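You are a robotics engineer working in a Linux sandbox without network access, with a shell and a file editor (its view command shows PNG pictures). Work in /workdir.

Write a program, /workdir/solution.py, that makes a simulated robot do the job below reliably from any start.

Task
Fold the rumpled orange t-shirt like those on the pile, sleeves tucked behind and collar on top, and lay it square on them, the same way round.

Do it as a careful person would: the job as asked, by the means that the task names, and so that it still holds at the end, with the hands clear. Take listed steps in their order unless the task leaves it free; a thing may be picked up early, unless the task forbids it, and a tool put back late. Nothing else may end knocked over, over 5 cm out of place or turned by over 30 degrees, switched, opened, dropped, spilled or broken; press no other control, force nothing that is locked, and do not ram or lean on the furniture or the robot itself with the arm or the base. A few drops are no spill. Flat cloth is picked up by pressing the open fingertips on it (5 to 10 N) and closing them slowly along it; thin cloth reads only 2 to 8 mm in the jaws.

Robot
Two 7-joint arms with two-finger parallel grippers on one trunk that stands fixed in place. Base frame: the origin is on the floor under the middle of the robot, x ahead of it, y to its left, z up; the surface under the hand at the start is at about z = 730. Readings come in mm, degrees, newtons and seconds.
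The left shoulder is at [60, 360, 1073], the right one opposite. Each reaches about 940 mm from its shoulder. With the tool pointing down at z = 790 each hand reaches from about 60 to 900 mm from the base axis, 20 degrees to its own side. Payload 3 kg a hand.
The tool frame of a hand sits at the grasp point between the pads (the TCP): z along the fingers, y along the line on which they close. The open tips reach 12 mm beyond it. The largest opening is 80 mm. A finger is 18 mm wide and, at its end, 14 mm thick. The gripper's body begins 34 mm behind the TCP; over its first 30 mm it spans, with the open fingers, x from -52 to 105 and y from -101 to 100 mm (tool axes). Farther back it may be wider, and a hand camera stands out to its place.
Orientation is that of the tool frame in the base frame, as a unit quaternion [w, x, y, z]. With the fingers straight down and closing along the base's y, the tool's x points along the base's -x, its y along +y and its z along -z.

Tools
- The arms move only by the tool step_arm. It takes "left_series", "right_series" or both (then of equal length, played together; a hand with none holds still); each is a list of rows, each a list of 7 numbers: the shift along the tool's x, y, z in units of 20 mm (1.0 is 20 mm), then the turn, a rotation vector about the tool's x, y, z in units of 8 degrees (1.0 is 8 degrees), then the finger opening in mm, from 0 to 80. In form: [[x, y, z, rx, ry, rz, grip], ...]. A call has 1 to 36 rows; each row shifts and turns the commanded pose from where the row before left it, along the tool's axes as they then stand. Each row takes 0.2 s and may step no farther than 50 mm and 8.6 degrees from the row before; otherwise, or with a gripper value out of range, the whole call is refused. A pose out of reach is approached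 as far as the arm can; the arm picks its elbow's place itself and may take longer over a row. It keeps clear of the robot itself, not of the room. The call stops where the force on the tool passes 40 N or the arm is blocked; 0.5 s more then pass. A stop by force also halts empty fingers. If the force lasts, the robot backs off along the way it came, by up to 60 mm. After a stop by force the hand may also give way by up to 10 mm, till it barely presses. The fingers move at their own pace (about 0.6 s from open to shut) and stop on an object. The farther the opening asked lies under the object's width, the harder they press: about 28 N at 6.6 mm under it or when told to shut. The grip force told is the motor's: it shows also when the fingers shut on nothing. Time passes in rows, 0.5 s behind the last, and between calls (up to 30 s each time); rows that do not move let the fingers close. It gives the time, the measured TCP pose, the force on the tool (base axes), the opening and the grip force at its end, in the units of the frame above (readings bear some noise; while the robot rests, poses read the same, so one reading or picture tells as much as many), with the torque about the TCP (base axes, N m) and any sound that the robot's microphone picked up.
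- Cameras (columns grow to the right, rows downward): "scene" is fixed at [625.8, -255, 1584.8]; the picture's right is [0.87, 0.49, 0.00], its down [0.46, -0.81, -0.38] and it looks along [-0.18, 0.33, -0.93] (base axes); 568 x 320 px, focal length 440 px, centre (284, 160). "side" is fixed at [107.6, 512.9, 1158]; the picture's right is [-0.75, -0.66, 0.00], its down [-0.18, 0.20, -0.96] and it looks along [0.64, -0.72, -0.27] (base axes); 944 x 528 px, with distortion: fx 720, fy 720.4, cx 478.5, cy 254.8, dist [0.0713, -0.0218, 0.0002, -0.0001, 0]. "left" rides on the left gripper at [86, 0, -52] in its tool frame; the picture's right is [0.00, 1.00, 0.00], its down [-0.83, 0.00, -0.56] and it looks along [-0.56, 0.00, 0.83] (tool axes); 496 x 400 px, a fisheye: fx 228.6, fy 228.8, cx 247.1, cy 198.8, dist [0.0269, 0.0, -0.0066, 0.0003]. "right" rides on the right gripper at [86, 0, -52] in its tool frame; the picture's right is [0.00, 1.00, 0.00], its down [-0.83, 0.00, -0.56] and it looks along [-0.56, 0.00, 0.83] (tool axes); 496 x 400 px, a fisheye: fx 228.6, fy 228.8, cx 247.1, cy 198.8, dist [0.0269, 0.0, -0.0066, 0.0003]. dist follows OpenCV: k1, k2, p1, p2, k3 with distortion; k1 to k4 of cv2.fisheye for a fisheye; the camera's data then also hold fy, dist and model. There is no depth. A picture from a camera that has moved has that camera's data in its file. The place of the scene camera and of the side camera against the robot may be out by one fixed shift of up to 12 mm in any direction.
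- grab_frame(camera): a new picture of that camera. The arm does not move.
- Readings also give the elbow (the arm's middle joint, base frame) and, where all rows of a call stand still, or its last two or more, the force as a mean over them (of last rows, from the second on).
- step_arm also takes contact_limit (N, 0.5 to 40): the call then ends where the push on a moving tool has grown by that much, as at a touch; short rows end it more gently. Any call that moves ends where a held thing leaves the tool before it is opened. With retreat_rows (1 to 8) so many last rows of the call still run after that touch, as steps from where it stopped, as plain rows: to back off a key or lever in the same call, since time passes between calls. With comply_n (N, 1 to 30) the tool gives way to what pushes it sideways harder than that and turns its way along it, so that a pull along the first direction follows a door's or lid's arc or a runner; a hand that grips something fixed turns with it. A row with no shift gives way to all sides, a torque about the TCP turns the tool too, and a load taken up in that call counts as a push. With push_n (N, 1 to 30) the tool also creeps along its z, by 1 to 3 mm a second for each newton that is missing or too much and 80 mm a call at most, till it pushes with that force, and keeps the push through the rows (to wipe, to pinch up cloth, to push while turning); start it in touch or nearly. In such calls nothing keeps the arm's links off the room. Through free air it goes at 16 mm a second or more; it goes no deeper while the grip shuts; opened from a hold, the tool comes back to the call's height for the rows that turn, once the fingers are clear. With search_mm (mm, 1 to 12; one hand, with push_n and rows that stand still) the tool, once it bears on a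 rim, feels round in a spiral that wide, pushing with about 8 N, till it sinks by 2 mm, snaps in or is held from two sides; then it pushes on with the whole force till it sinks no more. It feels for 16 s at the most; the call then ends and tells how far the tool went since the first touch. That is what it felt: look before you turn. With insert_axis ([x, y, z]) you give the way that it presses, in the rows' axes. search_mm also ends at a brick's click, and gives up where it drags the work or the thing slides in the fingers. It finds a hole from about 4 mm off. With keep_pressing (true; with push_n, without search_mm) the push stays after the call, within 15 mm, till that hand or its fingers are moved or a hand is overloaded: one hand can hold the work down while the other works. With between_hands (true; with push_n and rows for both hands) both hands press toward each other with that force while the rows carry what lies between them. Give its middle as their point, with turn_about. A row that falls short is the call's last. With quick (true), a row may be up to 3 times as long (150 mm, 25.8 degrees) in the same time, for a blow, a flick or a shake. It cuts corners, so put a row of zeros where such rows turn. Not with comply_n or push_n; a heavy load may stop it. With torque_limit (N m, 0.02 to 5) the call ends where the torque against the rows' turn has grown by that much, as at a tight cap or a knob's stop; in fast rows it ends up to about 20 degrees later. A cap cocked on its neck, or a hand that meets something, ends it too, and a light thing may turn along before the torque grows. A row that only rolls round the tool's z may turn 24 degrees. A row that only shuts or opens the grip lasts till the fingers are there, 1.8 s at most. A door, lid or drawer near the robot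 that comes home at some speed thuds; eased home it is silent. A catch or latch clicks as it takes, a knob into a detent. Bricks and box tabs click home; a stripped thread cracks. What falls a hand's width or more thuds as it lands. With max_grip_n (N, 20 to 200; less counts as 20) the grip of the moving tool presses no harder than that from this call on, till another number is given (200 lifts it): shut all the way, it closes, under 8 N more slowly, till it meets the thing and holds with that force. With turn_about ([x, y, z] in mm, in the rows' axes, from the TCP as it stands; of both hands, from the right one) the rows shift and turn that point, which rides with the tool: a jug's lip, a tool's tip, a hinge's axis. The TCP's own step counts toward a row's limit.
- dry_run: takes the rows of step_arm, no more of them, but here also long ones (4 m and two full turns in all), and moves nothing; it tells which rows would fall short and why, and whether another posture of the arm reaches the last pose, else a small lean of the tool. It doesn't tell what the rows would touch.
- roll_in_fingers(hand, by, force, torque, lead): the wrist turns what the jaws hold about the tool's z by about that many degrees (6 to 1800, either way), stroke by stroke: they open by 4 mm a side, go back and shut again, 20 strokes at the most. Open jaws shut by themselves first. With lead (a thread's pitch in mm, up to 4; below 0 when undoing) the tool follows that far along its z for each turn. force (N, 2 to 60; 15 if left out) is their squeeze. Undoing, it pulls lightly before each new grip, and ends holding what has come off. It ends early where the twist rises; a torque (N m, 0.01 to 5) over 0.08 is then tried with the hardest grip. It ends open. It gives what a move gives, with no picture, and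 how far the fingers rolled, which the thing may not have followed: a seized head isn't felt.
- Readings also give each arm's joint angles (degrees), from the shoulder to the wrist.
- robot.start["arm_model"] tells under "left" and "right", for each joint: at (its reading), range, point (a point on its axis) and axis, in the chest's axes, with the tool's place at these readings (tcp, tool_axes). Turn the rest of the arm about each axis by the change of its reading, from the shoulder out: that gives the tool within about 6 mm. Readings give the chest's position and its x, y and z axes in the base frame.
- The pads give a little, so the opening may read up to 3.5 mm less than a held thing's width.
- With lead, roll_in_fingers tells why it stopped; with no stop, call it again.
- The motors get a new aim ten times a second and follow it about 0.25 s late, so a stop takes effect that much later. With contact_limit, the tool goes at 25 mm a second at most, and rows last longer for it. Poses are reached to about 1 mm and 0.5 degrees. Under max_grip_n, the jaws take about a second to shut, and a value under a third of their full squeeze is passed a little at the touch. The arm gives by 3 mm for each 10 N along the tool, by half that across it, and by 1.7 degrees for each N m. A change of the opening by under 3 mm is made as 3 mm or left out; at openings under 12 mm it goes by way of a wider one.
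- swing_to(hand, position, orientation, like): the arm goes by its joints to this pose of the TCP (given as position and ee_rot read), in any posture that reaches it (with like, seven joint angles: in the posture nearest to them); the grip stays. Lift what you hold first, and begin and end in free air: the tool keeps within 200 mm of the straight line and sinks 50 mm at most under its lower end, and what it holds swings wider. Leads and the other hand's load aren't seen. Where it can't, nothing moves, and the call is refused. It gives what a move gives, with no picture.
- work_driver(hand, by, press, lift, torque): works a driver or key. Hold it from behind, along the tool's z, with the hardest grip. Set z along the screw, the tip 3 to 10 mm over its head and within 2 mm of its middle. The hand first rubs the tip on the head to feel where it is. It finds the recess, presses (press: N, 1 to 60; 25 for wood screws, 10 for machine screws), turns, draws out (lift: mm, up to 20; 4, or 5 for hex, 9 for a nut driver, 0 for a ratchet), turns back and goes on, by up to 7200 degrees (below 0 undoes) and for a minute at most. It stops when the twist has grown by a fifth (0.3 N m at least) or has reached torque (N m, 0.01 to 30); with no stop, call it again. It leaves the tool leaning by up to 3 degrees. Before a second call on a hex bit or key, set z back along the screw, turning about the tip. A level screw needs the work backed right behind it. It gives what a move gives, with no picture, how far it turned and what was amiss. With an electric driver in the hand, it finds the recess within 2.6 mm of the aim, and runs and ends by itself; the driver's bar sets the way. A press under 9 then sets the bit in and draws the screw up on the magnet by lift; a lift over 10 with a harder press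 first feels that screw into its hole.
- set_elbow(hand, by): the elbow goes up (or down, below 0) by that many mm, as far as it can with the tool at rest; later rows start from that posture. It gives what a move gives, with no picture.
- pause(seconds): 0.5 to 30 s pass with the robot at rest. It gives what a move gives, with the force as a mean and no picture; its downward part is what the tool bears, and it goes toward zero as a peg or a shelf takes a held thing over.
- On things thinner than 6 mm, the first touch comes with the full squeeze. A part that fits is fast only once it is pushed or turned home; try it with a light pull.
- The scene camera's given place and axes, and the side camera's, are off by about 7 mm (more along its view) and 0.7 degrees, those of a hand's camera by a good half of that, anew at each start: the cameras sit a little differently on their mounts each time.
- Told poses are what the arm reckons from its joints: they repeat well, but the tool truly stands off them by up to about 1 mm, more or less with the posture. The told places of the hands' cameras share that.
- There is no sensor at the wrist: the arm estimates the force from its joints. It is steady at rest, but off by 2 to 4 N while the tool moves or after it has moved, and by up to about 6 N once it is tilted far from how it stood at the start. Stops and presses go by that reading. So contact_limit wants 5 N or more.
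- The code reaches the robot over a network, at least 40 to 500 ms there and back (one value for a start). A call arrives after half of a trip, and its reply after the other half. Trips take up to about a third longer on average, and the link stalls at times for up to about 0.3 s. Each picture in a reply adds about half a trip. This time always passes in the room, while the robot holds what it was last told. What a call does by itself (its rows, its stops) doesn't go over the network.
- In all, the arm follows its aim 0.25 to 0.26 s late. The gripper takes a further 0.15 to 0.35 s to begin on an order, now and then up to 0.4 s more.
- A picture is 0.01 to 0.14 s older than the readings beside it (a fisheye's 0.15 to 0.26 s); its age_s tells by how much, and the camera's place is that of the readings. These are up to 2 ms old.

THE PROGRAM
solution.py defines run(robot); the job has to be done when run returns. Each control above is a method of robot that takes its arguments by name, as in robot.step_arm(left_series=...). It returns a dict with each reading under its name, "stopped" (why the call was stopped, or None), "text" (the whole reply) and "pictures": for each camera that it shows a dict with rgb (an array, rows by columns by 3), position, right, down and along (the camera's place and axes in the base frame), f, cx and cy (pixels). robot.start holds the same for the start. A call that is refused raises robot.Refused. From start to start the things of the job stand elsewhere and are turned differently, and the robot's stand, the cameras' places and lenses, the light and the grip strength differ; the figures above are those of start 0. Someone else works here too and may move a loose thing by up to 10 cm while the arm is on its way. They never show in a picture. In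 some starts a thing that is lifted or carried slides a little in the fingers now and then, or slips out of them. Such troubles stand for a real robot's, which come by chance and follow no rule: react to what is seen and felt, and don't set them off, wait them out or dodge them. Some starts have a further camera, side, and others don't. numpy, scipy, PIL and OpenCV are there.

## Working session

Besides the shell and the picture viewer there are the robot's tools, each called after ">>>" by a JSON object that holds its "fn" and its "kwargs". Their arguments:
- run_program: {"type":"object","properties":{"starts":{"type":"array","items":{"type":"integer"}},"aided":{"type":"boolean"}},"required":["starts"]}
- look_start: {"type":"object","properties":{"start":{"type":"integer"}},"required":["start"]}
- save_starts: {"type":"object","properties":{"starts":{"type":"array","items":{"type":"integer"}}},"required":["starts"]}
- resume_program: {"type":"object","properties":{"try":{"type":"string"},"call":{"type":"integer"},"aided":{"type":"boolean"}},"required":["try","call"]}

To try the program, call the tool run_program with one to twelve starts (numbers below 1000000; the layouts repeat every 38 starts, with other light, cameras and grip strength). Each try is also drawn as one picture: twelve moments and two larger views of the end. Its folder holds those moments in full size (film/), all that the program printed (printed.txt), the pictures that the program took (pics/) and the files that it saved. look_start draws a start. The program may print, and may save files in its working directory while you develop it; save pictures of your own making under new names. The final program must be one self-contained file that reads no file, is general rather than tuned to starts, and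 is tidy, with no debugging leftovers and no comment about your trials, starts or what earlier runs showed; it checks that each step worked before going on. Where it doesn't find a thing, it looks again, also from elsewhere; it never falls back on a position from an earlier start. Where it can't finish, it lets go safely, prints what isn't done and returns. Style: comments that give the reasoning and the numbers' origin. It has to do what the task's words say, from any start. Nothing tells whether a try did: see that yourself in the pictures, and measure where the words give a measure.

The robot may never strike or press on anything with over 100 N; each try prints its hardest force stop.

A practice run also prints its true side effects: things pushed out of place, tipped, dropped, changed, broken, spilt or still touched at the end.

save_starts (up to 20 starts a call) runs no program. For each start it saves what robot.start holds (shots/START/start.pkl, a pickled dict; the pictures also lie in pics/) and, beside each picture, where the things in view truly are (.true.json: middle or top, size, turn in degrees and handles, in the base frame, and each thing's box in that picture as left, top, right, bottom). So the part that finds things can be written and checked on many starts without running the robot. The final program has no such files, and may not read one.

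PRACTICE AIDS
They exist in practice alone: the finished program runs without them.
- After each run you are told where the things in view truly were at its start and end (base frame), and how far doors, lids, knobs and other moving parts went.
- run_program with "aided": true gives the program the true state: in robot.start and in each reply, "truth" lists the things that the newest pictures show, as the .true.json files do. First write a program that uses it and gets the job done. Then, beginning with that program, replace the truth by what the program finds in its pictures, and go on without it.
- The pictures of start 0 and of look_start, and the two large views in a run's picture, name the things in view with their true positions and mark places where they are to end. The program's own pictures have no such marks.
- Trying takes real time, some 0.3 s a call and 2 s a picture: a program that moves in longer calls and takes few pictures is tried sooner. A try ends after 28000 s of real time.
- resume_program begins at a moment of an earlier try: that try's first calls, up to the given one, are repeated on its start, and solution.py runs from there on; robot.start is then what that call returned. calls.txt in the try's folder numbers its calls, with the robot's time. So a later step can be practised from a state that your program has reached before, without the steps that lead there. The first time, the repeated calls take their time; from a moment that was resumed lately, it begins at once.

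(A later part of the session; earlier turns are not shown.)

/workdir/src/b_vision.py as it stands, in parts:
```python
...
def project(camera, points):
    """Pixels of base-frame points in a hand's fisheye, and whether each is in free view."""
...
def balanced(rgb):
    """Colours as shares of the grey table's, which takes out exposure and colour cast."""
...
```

```bash
cd /workdir && ls && cat src/a_motion.py && cat src/b_vision.py
```

```text
__pycache__
dev
pics
runs
shots
solution.py
src
start0
view
import cv2
import numpy as np
from scipy.spatial.transform import Rotation

HANDS = ("left", "right")
OUT = {"left": 1.0, "right": -1.0}      # sign of y on a hand's own side
SHOULDER = {h: np.array([60.0, 360.0 * OUT[h], 1073.0]) for h in HANDS}
DOWN = np.diag([-1.0, 1.0, -1.0])       # fingers down, closing along y
TIP = 12.0                              # the fingertips reach this far past the TCP


class Trouble(Exception):
    """A step did not come out as planned; the table has to be looked at anew."""


def other(hand):
    return "right" if hand == "left" else "left"


def unit(v):
    v = np.asarray(v, float)
    return v / max(np.linalg.norm(v), 1e-9)


def heading(v):
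    return float(np.degrees(np.arctan2(v[1], v[0])))


def way(degrees):
    return np.array([np.cos(np.radians(degrees)), np.sin(np.radians(degrees))])


def wrap(degrees, middle=0.0, period=360.0):
    return (degrees - middle + period / 2) % period - period / 2 + middle


# ---------------------------------------------------------------- moving

def spare_reach(hand, position, finger_axis):
    """How much farther (mm) the wrist could go. From the arm model: the wrist centre lies
    207 mm behind the TCP and 88 mm off the tool's axis, and at most 719 mm from the shoulder."""
    to_shoulder = SHOULDER[hand] - (position - 207.0 * finger_axis)
    along = np.sum(to_shoulder * finger_axis, -1)
    across = np.sqrt(np.maximum(np.sum(to_shoulder ** 2, -1) - along ** 2, 0.0))
    return 719.0 - np.hypot(along, across - 88.0)


def attitude(yaw, pitch, roll):
    """Tool axes. At yaw 0 the hand's camera is on the robot's side and looks ahead;
    a positive pitch swings the fingers ahead, a positive roll to the hand's left."""
    angles = np.stack([yaw, -np.asarray(pitch), roll], -1)
    return Rotation.from_euler("ZYX", angles, degrees=True).as_matrix() @ DOWN


def leaned(hand, poses):
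    """Tool axes for rows of poses, leaning away from the shoulder as far as reach demands."""
    axes = attitude(poses[:, 3], poses[:, 4], poses[:, 5])
    out = poses[:, :3] - SHOULDER[hand]
    hinge = np.stack([out[:, 1], -out[:, 0], 0 * out[:, 0]], -1)
    hinge /= np.linalg.norm(hinge, axis=1, keepdims=True)
    leans = np.radians(np.arange(0.0, 80.0, 0.5))[:, None, None]
    z = axes[:, :, 2]
    tried = (z * np.cos(leans) + np.cross(hinge, z) * np.sin(leans)
             + hinge * np.sum(hinge * z, -1, keepdims=True) * (1 - np.cos(leans)))
    spare = spare_reach(hand, poses[:, :3], tried)
    best = np.argmax(np.minimum(spare, 8.0), 0)
    return Rotation.from_rotvec(hinge * leans[best, 0]).as_matrix() @ axes


class Arms:
    """Both arms, steered by poses [x, y, z, yaw, pitch, roll, opening] in the base frame."""

    def __init__(self, robot):
        self.robot = robot
        self.now = robot.start
        self.aim = {}
        for h in HANDS:
            yaw, pitch, roll = Rotation.from_matrix(self.axes(h) @ DOWN).as_euler("ZYX", degrees=True)
            opening = 0.0 if self.now[h + "_grasp_force"] > 10 else min(self.opening(h), 80.0)
            self.aim[h] = np.array([*self.at(h), wrap(yaw, -60 * OUT[h]), -pitch, roll, opening])

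    def at(self, hand):
        return np.array(self.now[hand + "_position"], float)

    def axes(self, hand):
        w, x, y, z = self.now[hand + "_ee_rot"]
        return Rotation.from_quat([x, y, z, w]).as_matrix()

    def opening(self, hand):
        return float(self.now[hand + "_grip_width"])

    def _keyframes(self, hand, steps, count):
        """Each step is a dict that changes some of xy, x, y, z, yaw, pitch, roll and grip."""
        slots = {"xy": slice(0, 2), "x": 0, "y": 1, "z": 2, "yaw": 3, "pitch": 4, "roll": 5, "grip": 6}
        frames = [self.aim[hand].copy()]
        for step in list(steps) + [{}] * (count - len(steps)):
            frames.append(frames[-1].copy())
            for name, value in step.items():
                frames[-1][slots[name]] = value
        return np.array(frames)

    def move(self, steps, pace=45.0, ease=0, wait=0, **options):
        """Take the hands through their lists of steps, in time with each other. pace is in mm a
        row; ease spreads the start and the stop over that many rows, so that hanging cloth
        swings less; wait adds rows at rest."""
        count = max(len(s) for s in steps.values())
        grid = np.linspace(0, count, 60 * count + 1)
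        dense, axes, cost = {}, {}, np.zeros(len(grid) - 1)
        for h in steps:
            frames = self._keyframes(h, steps[h], count)
            dense[h] = np.stack([np.interp(grid, np.arange(count + 1), c) for c in frames.T], 1)
            dense[h][:, 6] = frames[np.ceil(grid).astype(int), 6]
            axes[h] = Rotation.from_matrix(leaned(h, dense[h]))
            shift = np.linalg.norm(np.diff(dense[h][:, :3], axis=0), axis=1)
            turn = np.degrees((axes[h][:-1].inv() * axes[h][1:]).magnitude())
            cost = np.maximum(cost, np.maximum(shift / pace, turn / 7.5))   # a row turns 8.6 at most
        done = np.concatenate([[0.0], np.cumsum(cost + 1e-6)])
        rows = max(int(np.ceil(done[-1] + ease - 0.01)), 1)
        k = np.arange(rows) + 0.5
        speed = np.minimum(1.0, np.minimum(k, rows - k) / ease) if ease else np.ones(rows)
        place = np.interp(np.cumsum(speed) / speed.sum() * done[-1], done, np.arange(len(grid)))
        place = np.concatenate([place, place[-1:].repeat(wait)])
        low = np.minimum(place.astype(int), len(grid) - 2)
        part = (place - low)[:, None]
        paths = {}
        for h in steps:
            poses = dense[h][low] * (1 - part) + dense[h][low + 1] * part
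            poses[:, 6] = dense[h][low + 1, 6]
            turn = (axes[h][low].inv() * axes[h][low + 1]).as_rotvec()
            paths[h] = poses, (axes[h][low] * Rotation.from_rotvec(turn * part)).as_matrix()
        for first in range(0, len(place), 36):
            self._play({h: (p[first:first + 36], r[first:first + 36]) for h, (p, r) in paths.items()}, options)

    def _play(self, paths, options):
        series = {}
        for h, (poses, axes) in paths.items():
            position, frame, rows = self.at(h), self.axes(h), []
            for pose, wanted in zip(poses, axes):
                shift = frame.T @ (pose[:3] - position)
                turn = np.degrees(Rotation.from_matrix(frame.T @ wanted).as_rotvec())
                shift *= min(1.0, 49.5 / max(np.linalg.norm(shift), 1e-9))
                turn *= min(1.0, 8.5 / max(np.linalg.norm(turn), 1e-9))
                rows.append([*(shift / 20).tolist(), *(turn / 8).tolist(), float(pose[6])])
                position = position + frame @ shift
                frame = frame @ Rotation.from_rotvec(turn, degrees=True).as_matrix()
            series[h + "_series"] = rows
        self.now = self.robot.step_arm(**series, **options)
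        short = False
        for h, (poses, _) in paths.items():
            self.aim[h] = poses[-1].copy()
            if np.linalg.norm(self.at(h) - poses[-1, :3]) > 12 or self.now["stopped"]:
                short = True
                self._take_measured(h)
        if short and "contact_limit" not in options:
            raise Trouble("a move fell short: %s" % (self.now["stopped"] or "out of reach"))

    def _take_measured(self, hand):
        yaw, pitch, roll = Rotation.from_matrix(self.axes(hand) @ DOWN).as_euler("ZYX", degrees=True)
        self.aim[hand][:6] = [*self.at(hand), wrap(yaw, -60 * OUT[hand]), -pitch, roll]

    def picture(self, hand):
        return self.robot.grab_frame(camera=hand)["pictures"][hand]


# ---------------------------------------------------------------- seeing

CELL = 2.0                              # mm a pixel in the plan view, about what the cameras resolve
PLAN_X = np.arange(100.0, 1260.0, CELL)     # rows of the plan view
PLAN_Y = np.arange(-1000.0, 900.0, CELL)    # its columns


def project(camera, points):
    """Pixels of base-frame points in a hand's fisheye, and whether each is in free view."""
    ray = points - camera["position"]
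    x, y, z = ray @ camera["right"], ray @ camera["down"], ray @ camera["along"]
    r = np.hypot(x, y) + 1e-9
    angle = np.arctan2(r, z)
    bent = angle * np.polyval([*camera["dist"][::-1], 1.0], angle ** 2)
    u = camera["cx"] + camera["f"] * bent * x / r
    v = camera["cy"] + camera["fy"] * bent * y / r
    height, width = camera["rgb"].shape[:2]
    inside = (angle < 1.02) & (u > 2) & (u < width - 3) & (v > 2) & (v < height - 3)
    # The fingertips begin 13 degrees below the camera's axis, the gripper's body at 36;
    # open fingers leave a window of 14 degrees to each side between them.
    below, aside = np.arctan2(y, z), np.arctan2(abs(x), z)
    free = (below < np.radians(13)) | ((below < np.radians(35)) & (aside < np.radians(14)))
    return u, v, inside & free


def balanced(rgb):
    """Colours as shares of the grey table's, which takes out exposure and colour cast."""
    pixels = rgb.reshape(-1, 3)[::7].astype(np.float32) + 1
    grey = pixels[(np.ptp(pixels, axis=1) < 0.3 * pixels.max(1)) & (pixels.mean(1) > 60)]
    if len(grey) < 100:
        grey = pixels
    bright = grey.mean(1)
    table = np.median(grey[bright >= np.median(bright)], 0)
    return (rgb.astype(np.float32) + 3) / (table + 3)


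class Plan:
    """The pictures of one moment, laid on a level plane at the given height."""

    def __init__(self, cameras, height):
        self.cameras = cameras
        grid = np.stack(np.broadcast_arrays(PLAN_X[:, None], PLAN_Y[None], height), -1).astype(np.float32)
        total, weight = 0.0, 0.0
        for camera in cameras:
            u, v, free = project(camera, grid)
            colour = cv2.remap(balanced(camera["rgb"]), u.astype(np.float32), v.astype(np.float32), cv2.INTER_LINEAR)
            # Steep views count most: raised cloth is displaced least in them.
            ray = grid - camera["position"]
            share = free * (ray[..., 2] ** 2 / np.sum(ray ** 2, -1)) ** 6
            total, weight = total + colour * share[..., None], weight + share
        self.seen = weight > 1e-7
        self.colour = np.where(self.seen[..., None], total / np.maximum(weight, 1e-7)[..., None], 1.0).astype(np.float32)
        smooth = cv2.GaussianBlur(self.colour, (0, 0), 0.8)
        self.light = smooth.mean(2)
        self.red = np.log(smooth[..., 0] / smooth[..., 1])
        self.yellow = np.log(smooth[..., 1] / smooth[..., 2])
        # Against the table, red and yellow read 0.5 and 0.55 on the cloth, 0.22 and 0.35 on
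        # wicker, and 0.07 and 0.3 on the print's cream ground.
        self.orange = (self.red > 0.31) & (self.yellow > 0.12)
        self.cream = opened((self.red < 0.14) & (self.red > -0.03) & (self.yellow > 0.17) & (self.light > 0.6), 3)

    def garments(self):
        """Filled masks of all orange things."""
        cloth = self.orange | (self.cream & grown(opened(self.orange, 5), 12))
        cloth = opened(cv2.morphologyEx(cloth.astype(np.uint8), cv2.MORPH_CLOSE, disc(2)), 2)
        found = []
        for contour in cv2.findContours(cloth.astype(np.uint8), cv2.RETR_EXTERNAL, cv2.CHAIN_APPROX_NONE)[0]:
            mask = cv2.drawContours(np.zeros(cloth.shape, np.uint8), [contour], -1, 1, -1) > 0
            if area(mask & self.orange) > 2500:
                found.append(mask)
        return found


def disc(radius):
    n = 2 * int(round(radius / CELL)) + 1
    return cv2.getStructuringElement(cv2.MORPH_ELLIPSE, (n, n))


def opened(mask, radius):
    return cv2.morphologyEx(mask.astype(np.uint8), cv2.MORPH_OPEN, disc(radius)) > 0


def grown(mask, radius):
    return cv2.distanceTransform((~mask).astype(np.uint8), cv2.DIST_L2, 5) * CELL <= radius


def area(mask):
    return float(np.count_nonzero(mask)) * CELL ** 2


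def points_of(mask):
    return np.stack([PLAN_X[rows], PLAN_Y[columns]], 1)


def outline(mask):
    contours = cv2.findContours(mask.astype(np.uint8), cv2.RETR_EXTERNAL, cv2.CHAIN_APPROX_NONE)[0]
    pixels = max(contours, key=len)[:, 0]
    return np.stack([PLAN_X[pixels[:, 1]], PLAN_Y[pixels[:, 0]]], 1)


def filled(polygon):
    pixels = (np.asarray(polygon)[:, ::-1] - [PLAN_Y[0], PLAN_X[0]]) / CELL
    mask = np.zeros((len(PLAN_X), len(PLAN_Y)), np.uint8)
    return cv2.fillPoly(mask, [np.round(pixels * 8).astype(np.int32)], 1, shift=3) > 0


def tip_direction(mask, tip, radius=45.0):
    """The way that a tip of the outline points."""
    points = points_of(mask)
    return unit(tip - points[np.linalg.norm(points - tip, axis=1) < radius].mean(0))
```

```bash
cd /workdir && cat src/c_job.py && cat src/z_dev.py && cat dev/build.sh && cat dev/fake.py && cat dev/show.py && ls runs/007_start0 runs/007_start0/pics
```

```text
def jaws_across(hand, direction):
    """Yaw at which the jaws close across that direction, within the wrist's easy range."""
    return wrap(heading(direction), -45 * OUT[hand], 180)


class Job:
    def __init__(self, robot):
        self.arms = Arms(robot)
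        self.table = 730.0
        self.v = int(robot.start['left_position'][0] * 10) % 12

    def overview(self, x, y, z=1130.0):
        self.arms.move({h: [dict(z=max(self.arms.aim[h][2], 880)), dict(x=x, y=y + 215 * OUT[h], z=z, yaw=-90 * OUT[h], pitch=-5, roll=0, grip=80)] for h in HANDS})
        return Plan([self.arms.picture(h) for h in HANDS], self.table + 4)

    def survey(self):
        arms = self.arms
        arms.move({h: [dict(x=480, y=-70 + 260 * OUT[h], z=1220, yaw=0, pitch=-5, grip=80)] for h in HANDS})
        plan = Plan([arms.picture(h) for h in HANDS], self.table)
        blue = np.mean((plan.yellow < -0.25)[:, (PLAN_Y > -500) & (PLAN_Y < 50)], 1) > 0.4
        self.far = PLAN_X[np.argmax(blue & (PLAN_X > 700))]
        self.near = self.far - 700
        things = plan.garments()
        self.pile = max(things, key=lambda m: area(m & plan.cream))
        heap = max((m for m in things if m is not self.pile), key=area)
        self.y0 = points_of(self.pile)[:, 1].max() + 25
        print('near', self.near, 'y0', self.y0, 'variant', self.v)
        dbg('survey', plan, masks=things)
        return plan, heap

    def pinch(self, spots, opening=44.0):
        arms = self.arms
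        z = self.table + TIP
        arms.move({h: [dict(xy=p, z=z + 90, yaw=yaw, pitch=0, roll=0, grip=opening), dict(z=z + 8)] for h, (p, yaw) in spots.items()}, ease=1)
        if self.v % 3 == 0:
            arms.move({h: [dict(z=z)] for h in spots}, pace=4)
            arms.move({h: [dict(grip=0)] for h in spots}, wait=1)
        elif self.v % 3 == 1:
            arms.move({h: [dict(z=z + 1)] for h in spots}, pace=4)
            arms.move({h: [dict(grip=0)] for h in spots}, wait=1, push_n=7)
        else:
            arms.move({h: [dict(z=z)] for h in spots}, pace=4)
            arms.move({h: [dict(z=z + 0.01 * i, grip=g) for i, g in enumerate((33, 22, 11, 0), 1)] for h in spots}, pace=0.01, wait=1)

    def shirt_in(self, plan):
        things = [m & ~grown(self.pile, 5) for m in plan.garments()]
        return max(things, key=area)

    def unfold(self, plan, heap):
        arms, T = self.arms, self.table
        rim = outline(heap)
        middle = points_of(heap).mean(0)
        tip = rim[np.argmax((rim - middle) @ unit([0, 1]) + 0.5 * np.linalg.norm(rim - middle, axis=1))]
        d = tip_direction(heap, tip)
        dbg('heap', plan, [tip], masks=[heap])
        arms.move({'right': [dict(x=450, y=-450, z=1100, yaw=45)]})
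        self.pinch({'left': (tip - 20 * d, jaws_across('left', d))})
        xw, yt = max(self.near + 170, 450), max(self.y0 + 70, -100)
        arms.move({'left': [dict(xy=(tip + middle) / 2, z=T + 250), dict(x=xw, y=yt - 40, z=T + 610, yaw=-60)]}, ease=2, wait=2)
        arms.move({'left': [dict(y=yt, z=T + 520), dict(y=yt + 400, z=T + 290, yaw=-90)],
                   'right': [dict(), dict(x=xw, y=yt + 20, z=T + 330, yaw=90, pitch=-15)]}, ease=2)
        plan = Plan([arms.picture('right')], T + 5)
        shirt = self.shirt_in(plan)
        rim = outline(shirt)
        rim = rim[rim[:, 1] < arms.at('left')[1] - 150]
        tip = rim[np.argmax(np.linalg.norm(rim - arms.at('left')[:2], axis=1))]
        d = tip_direction(shirt, tip)
        print('tail', tip, d, np.linalg.norm(tip - arms.at('left')[:2]))
        dbg('tail', plan, [tip], masks=[shirt])
        self.pinch({'right': (tip - 20 * d, jaws_across('right', d))})
        yc = max(self.y0 + 230, 0)
        xc = max(self.near + 100, 380)
        arms.move({'left': [dict(z=T + 400), dict(x=xc - 30, y=yc + 250)],
                   'right': [dict(z=T + 200), dict(x=xc - 30, y=yc - 250, z=T + 400, yaw=90)]}, ease=2, wait=2)
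        arms.picture('left'); arms.picture('side')
        arms.move({h: [dict(x=xc + 20, z=T + 310), dict(x=xc + 290, z=T + 130)] for h in HANDS}, ease=2)
        plan = Plan([arms.picture(h) for h in HANDS], T + 5)
        dbg('diag', plan)
        arms.move({'left': [dict(y=yc + 200, z=T + 50)], 'right': [dict(z=T + 70)]})
        arms.move({'left': [dict(grip=60)]})
        arms.move({'left': [dict(z=T + 150), dict(x=xc + 60, y=yc + 80, z=T + 350, pitch=-10, grip=80)]})
        plan = Plan([arms.picture('left')], T + 5)
        shirt = self.shirt_in(plan)
        rim = outline(shirt)
        tip = rim[np.argmin(rim[:, 0])]
        d = tip_direction(shirt, tip)
        print('tail2', tip, d)
        dbg('tail2', plan, [tip], masks=[shirt])
        self.pinch({'left': (tip - 20 * d, jaws_across('left', d))})
        xn = max(self.near + 25, 400)
        yh = max(self.y0 + 20, -190)
        x0 = min(xn + 420, 880)
        arms.move({'left': [dict(z=T + 200), dict(x=x0 - 150, y=yh + 355, z=T + 550, yaw=-45), dict(x=x0)],
                   'right': [dict(z=T + 150), dict(x=x0 - 150, y=yh, z=T + 460, yaw=45), dict(x=x0)]}, ease=2, wait=3)
        arms.picture('side')
        arms.move({'left': [dict(x=x0 - 60, z=T + 470), dict(x=xn - 60, z=T + 110), dict(x=xn - 135, z=T + 50)],
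                   'right': [dict(x=x0 - 60, z=T + 380), dict(x=xn + 10, z=T + 60), dict(x=xn - 45, z=T + 35)]}, ease=2)
        arms.picture('side')
        if xn - 135 < self.near + 10:
            arms.move({'left': [dict(x=xn - 60, z=T + 115), dict(x=xn + 60, z=T + 115), dict(x=xn + 125, z=T + 35)],
                       'right': [dict(x=xn - 20, z=T + 50), dict(x=xn + 20, z=T + 50), dict(x=xn + 45, z=T + 30)]}, pace=30)
        arms.move({h: [dict(grip=50)] for h in HANDS})
        plan = self.overview(min(xn + 130, 620), yh + 200)
        dbg('laid', plan)


def run(robot):
    job = Job(robot)
    job.unfold(*job.survey())

# DEV
import time as _time, pickle as _pickle
class _Log:
    def __init__(s,robot):
        s.r=robot; s.start=robot.start; s.Refused=robot.Refused; s.t0=_time.time(); s.n=0; s.truth=robot.start.get('truth')
    def __getattr__(s,name):
        def call(**k):
            rep=getattr(s.r,name)(**k); s.n+=1
            if name=='dry_run':
                print(f'#{s.n} dry',rep['text'][:300]); return rep
            if name=='grab_frame':
                s.truth=rep.get('truth') or s.truth
                tr=[t for t in rep.get('truth') or [] if t['name']=='orange t-shirt']
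                print(f"#{s.n} pic {k['camera']}",*[f"{a}={np.array(t[a]).tolist()}".replace('.0','') for t in tr for a in t if a not in('name','box','centre')],flush=True)
                return rep
            n=len(k.get('left_series') or k.get('right_series') or [])
            extra=[l for l in rep['text'].split('\n') if 'reach' in l or 'left the' in l or 'sound' in l or 'heard' in l]
            print(f"#{s.n} [{_time.time()-s.t0:.0f}s t={rep['t']}] {name} {n}",{a:b for a,b in k.items() if 'series' not in a} or '',
              *[f"| {h[0]} {rep[h+'_position']} F{rep[h+'_wrist_force']} w{rep[h+'_grip_width']}" for h in HANDS if h+'_series' in k or name!='step_arm'],rep['stopped'] or '',*extra,flush=True)
            return rep
        return call
_shots=[0]
def dbg(tag,plan,points=(),polys=(),masks=()):
    _shots[0]+=1
    im=np.clip(plan.colour*200,0,255).astype(np.uint8)[:,:,::-1].copy()
    px=lambda p:np.round((np.asarray(p,float)[...,:2][...,::-1]-[PLAN_Y[0],PLAN_X[0]])/CELL).astype(np.int32)
    for m in masks: cv2.drawContours(im,cv2.findContours(m.astype(np.uint8),cv2.RETR_LIST,cv2.CHAIN_APPROX_NONE)[0],-1,(255,0,255),1)
    for p in polys: cv2.polylines(im,[px(p)],True,(0,160,0),1)
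    for p in points: cv2.circle(im,tuple(px(p).tolist()),3,(255,0,0),-1)
    cv2.imwrite(f'd{_shots[0]:02d}_{tag}.png',im[::-1,::-1])
    _pickle.dump(plan.cameras,open(f'd{_shots[0]:02d}_{tag}.pkl','wb'))
_run=run
def run(robot):
    _run(_Log(robot))
cd /workdir; cat src/a_motion.py src/b_vision.py src/c_job.py src/z_dev.py > solution.py; python3 -m py_compile solution.py
"kinematic stand-in for checking code paths offline"
import sys,pickle,numpy as np,runpy,os
from scipy.spatial.transform import Rotation
class Fake:
    class Refused(Exception): pass
    def __init__(s,n):
        s.start=pickle.load(open(f'/workdir/shots/{n}/start.pkl','rb')); s.s=dict(s.start); s.s['text']=''
    def step_arm(s,**k):
        s.s=dict(s.s)
        for h in('left','right'):
            rows=k.get(h+'_series')
            if not rows: continue
            assert len(rows)<=36
            p=np.array(s.s[h+'_position']); w,x,y,z=s.s[h+'_ee_rot']; R=Rotation.from_quat([x,y,z,w])
            for r in rows:
                assert np.linalg.norm(r[:3])*20<=50 and np.linalg.norm(r[3:6])*8<=8.6 and 0<=r[6]<=80
                p=p+R.apply(np.array(r[:3])*20); R=R*Rotation.from_rotvec(np.array(r[3:6])*8,degrees=True)
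            x,y,z,w=R.as_quat(); s.s[h+'_position']=p.round(1).tolist(); s.s[h+'_ee_rot']=[w,x,y,z]; s.s[h+'_grip_width']=max(r[6],3); n=len(rows)
        s.s['t']=round(s.s['t']+n*.2+.7,1); return s.s
    def grab_frame(s,camera): return {'pictures':{camera:s.start['pictures'][camera]}}
if __name__=='__main__':
    os.makedirs('/tmp/fk',exist_ok=True); os.chdir('/tmp/fk')
    runpy.run_path('/workdir/solution.py')['run'](Fake(int(sys.argv[1])))
import sys,glob; sys.path.insert(0,'/workdir/dev')
from lib0 import *
fs=[f for a in sys.argv[2:] for f in sorted(glob.glob(a))]
n=int(sys.argv[1]); ims=[]
for f in fs:
    im=pickle.load(open(f,'rb'))['cam']['rgb'] if f.endswith('pkl') else cv2.imread(f)[:,:,::-1]
    if im.shape[1]==496: im=im[::-1,::-1]
    s=min(600/im.shape[1],440/im.shape[0]); im=cv2.resize(im,None,fx=s,fy=s,interpolation=cv2.INTER_AREA)
    o=np.zeros((440,600,3),np.uint8); o[:im.shape[0],:im.shape[1]]=im[:,:,::-1]
    cv2.putText(o,f[-38:],(5,20),0,0.6,(0,255,0),2); ims.append(o)
while len(ims)%n: ims.append(ims[0]*0)
cv2.imwrite('/workdir/view/a.jpg',np.vstack([np.hstack(ims[i:i+n]) for i in range(0,len(ims),n)]))
runs/007_start0:
calls.txt
d01_survey.pkl
d01_survey.png
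d02_heap.pkl
d02_heap.png
d03_tail.pkl
d03_tail.png
d04_diag.pkl
d04_diag.png
d05_tail2.pkl
d05_tail2.png
d06_laid.pkl
d06_laid.png
film
film.png
pics
printed.txt
solution.py

runs/007_start0/pics:
000_left.json
000_left.png
000_right.json
000_right.png
000_scene.json
000_scene.png
000_side.json
000_side.png
002_left.json
002_left.png
003_right.json
003_right.png
013_right.json
013_right.png
020_left.json
020_left.png
021_side.json
021_side.png
024_left.json
024_left.png
025_right.json
025_right.png
030_left.json
030_left.png
037_side.json
037_side.png
040_side.json
040_side.png
045_left.json
045_left.png
046_right.json
046_right.png
```

```bash
cd /workdir && python3 dev/show.py 3 'runs/007_start0/d0[3-6]*.png' 'runs/007_start2/d0[3-6]*.png' 'runs/007_start10/d0[3-6]*.png' && cp view/a.jpg view/a1.jpg && python3 dev/show.py 3 'runs/007_start0/pics/0[234]*side.png' 'runs/007_start2/pics/0[234]*side.png' 'runs/007_start10/pics/0[234]*side.png'
```

```text
(no output)
```

View /workdir/view/a1.jpg

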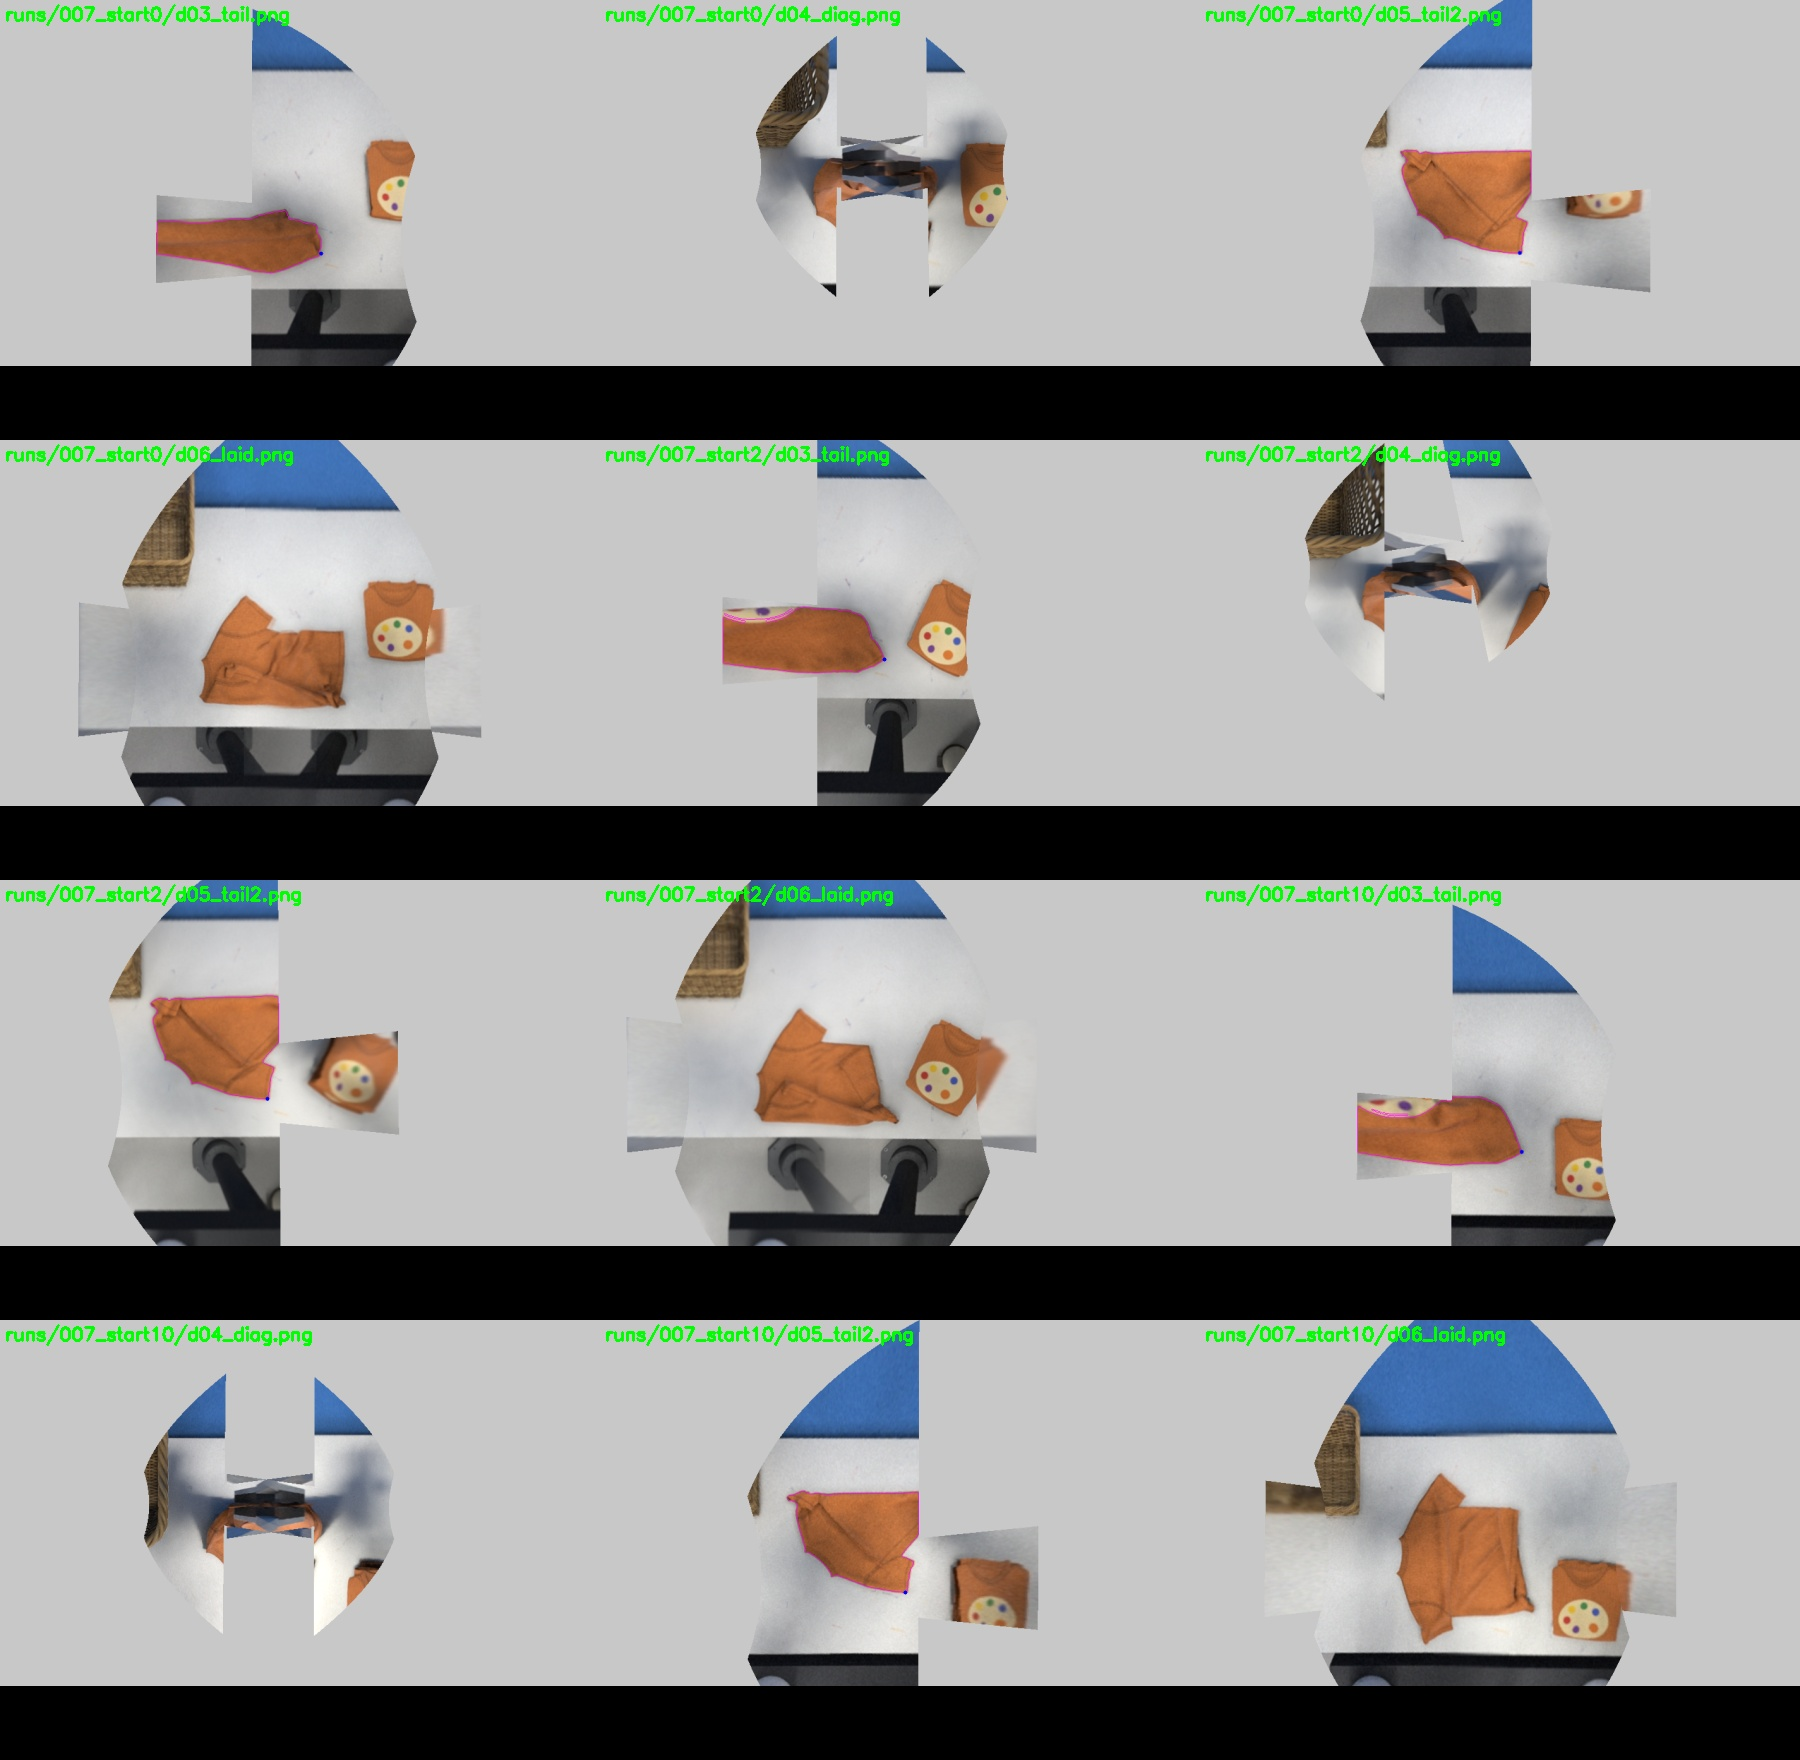

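View /workdir/runs/007_start0/film.png

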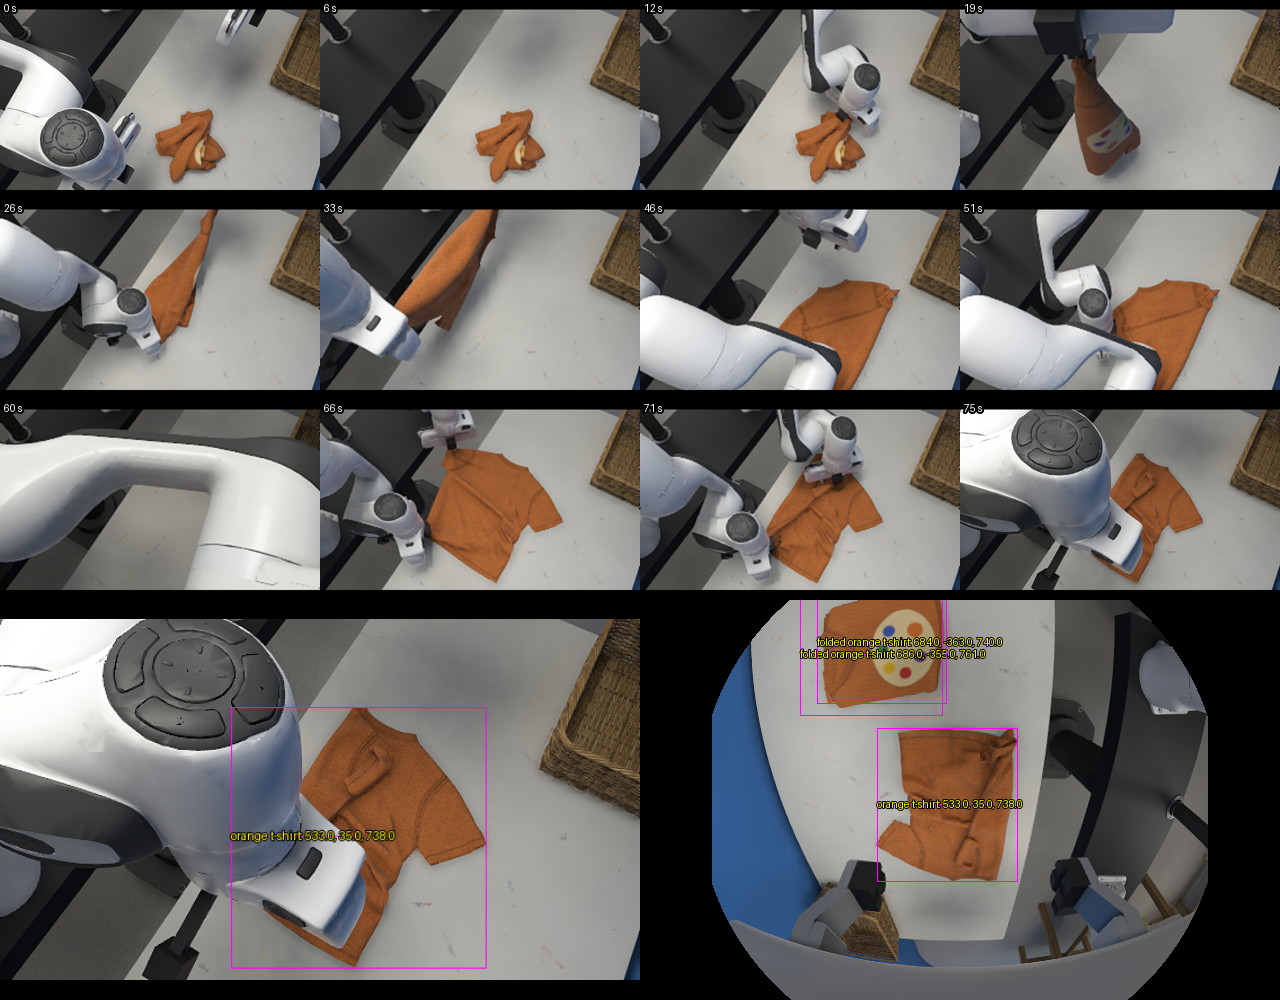

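```bash
cd /workdir && cat > dev/zoom.py <<'E'
"zoomed plan views from saved cameras: zoom.py NCOLS x0 x1 y0 y1 z scale pkls..."
import sys,glob,pickle,numpy as np,cv2
src=open('/workdir/src/a_motion.py').read()+open('/workdir/src/b_vision.py').read()
exec(src)
def ortho(cams,x0,x1,y0,y1,z,s,grid=True):
    X=np.arange(x1,x0,-1/s); Y=np.arange(y1,y0,-1/s)
    g=np.stack(np.broadcast_arrays(X[:,None],Y[None],z),-1).astype(np.float32)
    tot=0;w=0
    for c in cams:
        u,v,free=project(c,g)
        col=cv2.remap(balanced(c['rgb']),u.astype(np.float32),v.astype(np.float32),cv2.INTER_CUBIC)
        ray=g-c['position']; sh=free*(ray[...,2]**2/np.sum(ray**2,-1))**6
        tot=tot+col*sh[...,None]; w=w+sh
    im=np.clip(tot/np.maximum(w,1e-9)[...,None]*230,0,255).astype(np.uint8)[:,:,::-1].copy()
    if grid:
        for x in np.arange(np.ceil(x0/50)*50,x1,50):
            r=int((x1-x)*s); cv2.line(im,(0,r),(12,r),(0,0,0),1); cv2.putText(im,str(int(x)),(14,r+4),0,0.35,(0,0,0),1)
            for y in np.arange(np.ceil(y0/50)*50,y1,50): cv2.circle(im,(int((y1-y)*s),r),1,(255,0,0),-1)
        for y in np.arange(np.ceil(y0/50)*50,y1,50):
            c=int((y1-y)*s); cv2.putText(im,str(int(y)),(c-12,im.shape[0]-4),0,0.35,(0,0,0),1)
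    return im
if __name__=='__main__':
    n=int(sys.argv[1]); x0,x1,y0,y1,z,s=map(float,sys.argv[2:8])
    fs=[f for a in sys.argv[8:] for f in sorted(glob.glob(a))]
    ims=[]
    for f in fs:
        im=ortho(pickle.load(open(f,'rb')),x0,x1,y0,y1,z,s); cv2.putText(im,f[-30:],(40,14),0,0.45,(0,120,0),1); ims.append(im)
    while len(ims)%n: ims.append(ims[0]*0)
    cv2.imwrite('/workdir/view/a.jpg',np.vstack([np.hstack(ims[i:i+n]) for i in range(0,len(ims),n)]),[1,90])
E
python3 dev/zoom.py 2 300 950 -450 400 735 1.0 runs/007_start{0,2,10}/d06*.pkl runs/007_start0/d05*.pkl; grep -h "pic" runs/007_start10/printed.txt | tail -2;  grep -h "pic" runs/007_start0/printed.txt | tail -4; ls runs
```

```text
#33 pic left corners=[[650, -106, 743], [565, 272, 732], [227, 189, 738], [343, -155, 749]] top_z=763 own_corners=[[647, -101, 733], [336, -149, 744], [236, 194, 740], [765, 147, 733]] lies_open=0.78 neck=[508, 262, 732]
#34 pic right corners=[[650, -106, 743], [565, 272, 732], [227, 189, 738], [343, -155, 749]] top_z=763 own_corners=[[647, -101, 733], [336, -149, 744], [236, 194, 740], [765, 147, 733]] lies_open=0.78 neck=[508, 262, 732]
#28 pic side corners=[[873, -193, 914], [878, 183, 898], [805, 221, 1094], [813, -195, 1185]] top_z=1278 own_corners=[[861, -190, 916], [822, -188, 1177], [811, 183, 1257], [885, 120, 786]] lies_open=0.17 neck=[819, 207, 1039]
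#30 pic side corners=[[654, -186, 739], [748, 130, 734], [241, 180, 774], [350, -196, 761]] top_z=783 own_corners=[[635, -185, 732], [357, -190, 751], [247, 185, 773], [756, 121, 735]] lies_open=0.85 neck=[498, 242, 732]
#34 pic left corners=[[748, 130, 734], [443, 260, 732], [426, -193, 744], [658, -185, 738]] top_z=772 own_corners=[[639, -185, 732], [429, -175, 745], [503, 182, 753], [756, 121, 735]] lies_open=0.61 neck=[499, 243, 732]
#35 pic right corners=[[748, 130, 734], [443, 260, 732], [426, -193, 744], [658, -185, 738]] top_z=772 own_corners=[[639, -185, 732], [429, -175, 745], [503, 182, 753], [756, 121, 735]] lies_open=0.61 neck=[499, 243, 732]
002_start1
004_start0
005_start0
005_start22
005_start9
006_start9
007_start0
007_start1
007_start10
007_start11
007_start13
007_start16
007_start2
007_start26
007_start28
007_start3
007_start6
007_start7
```

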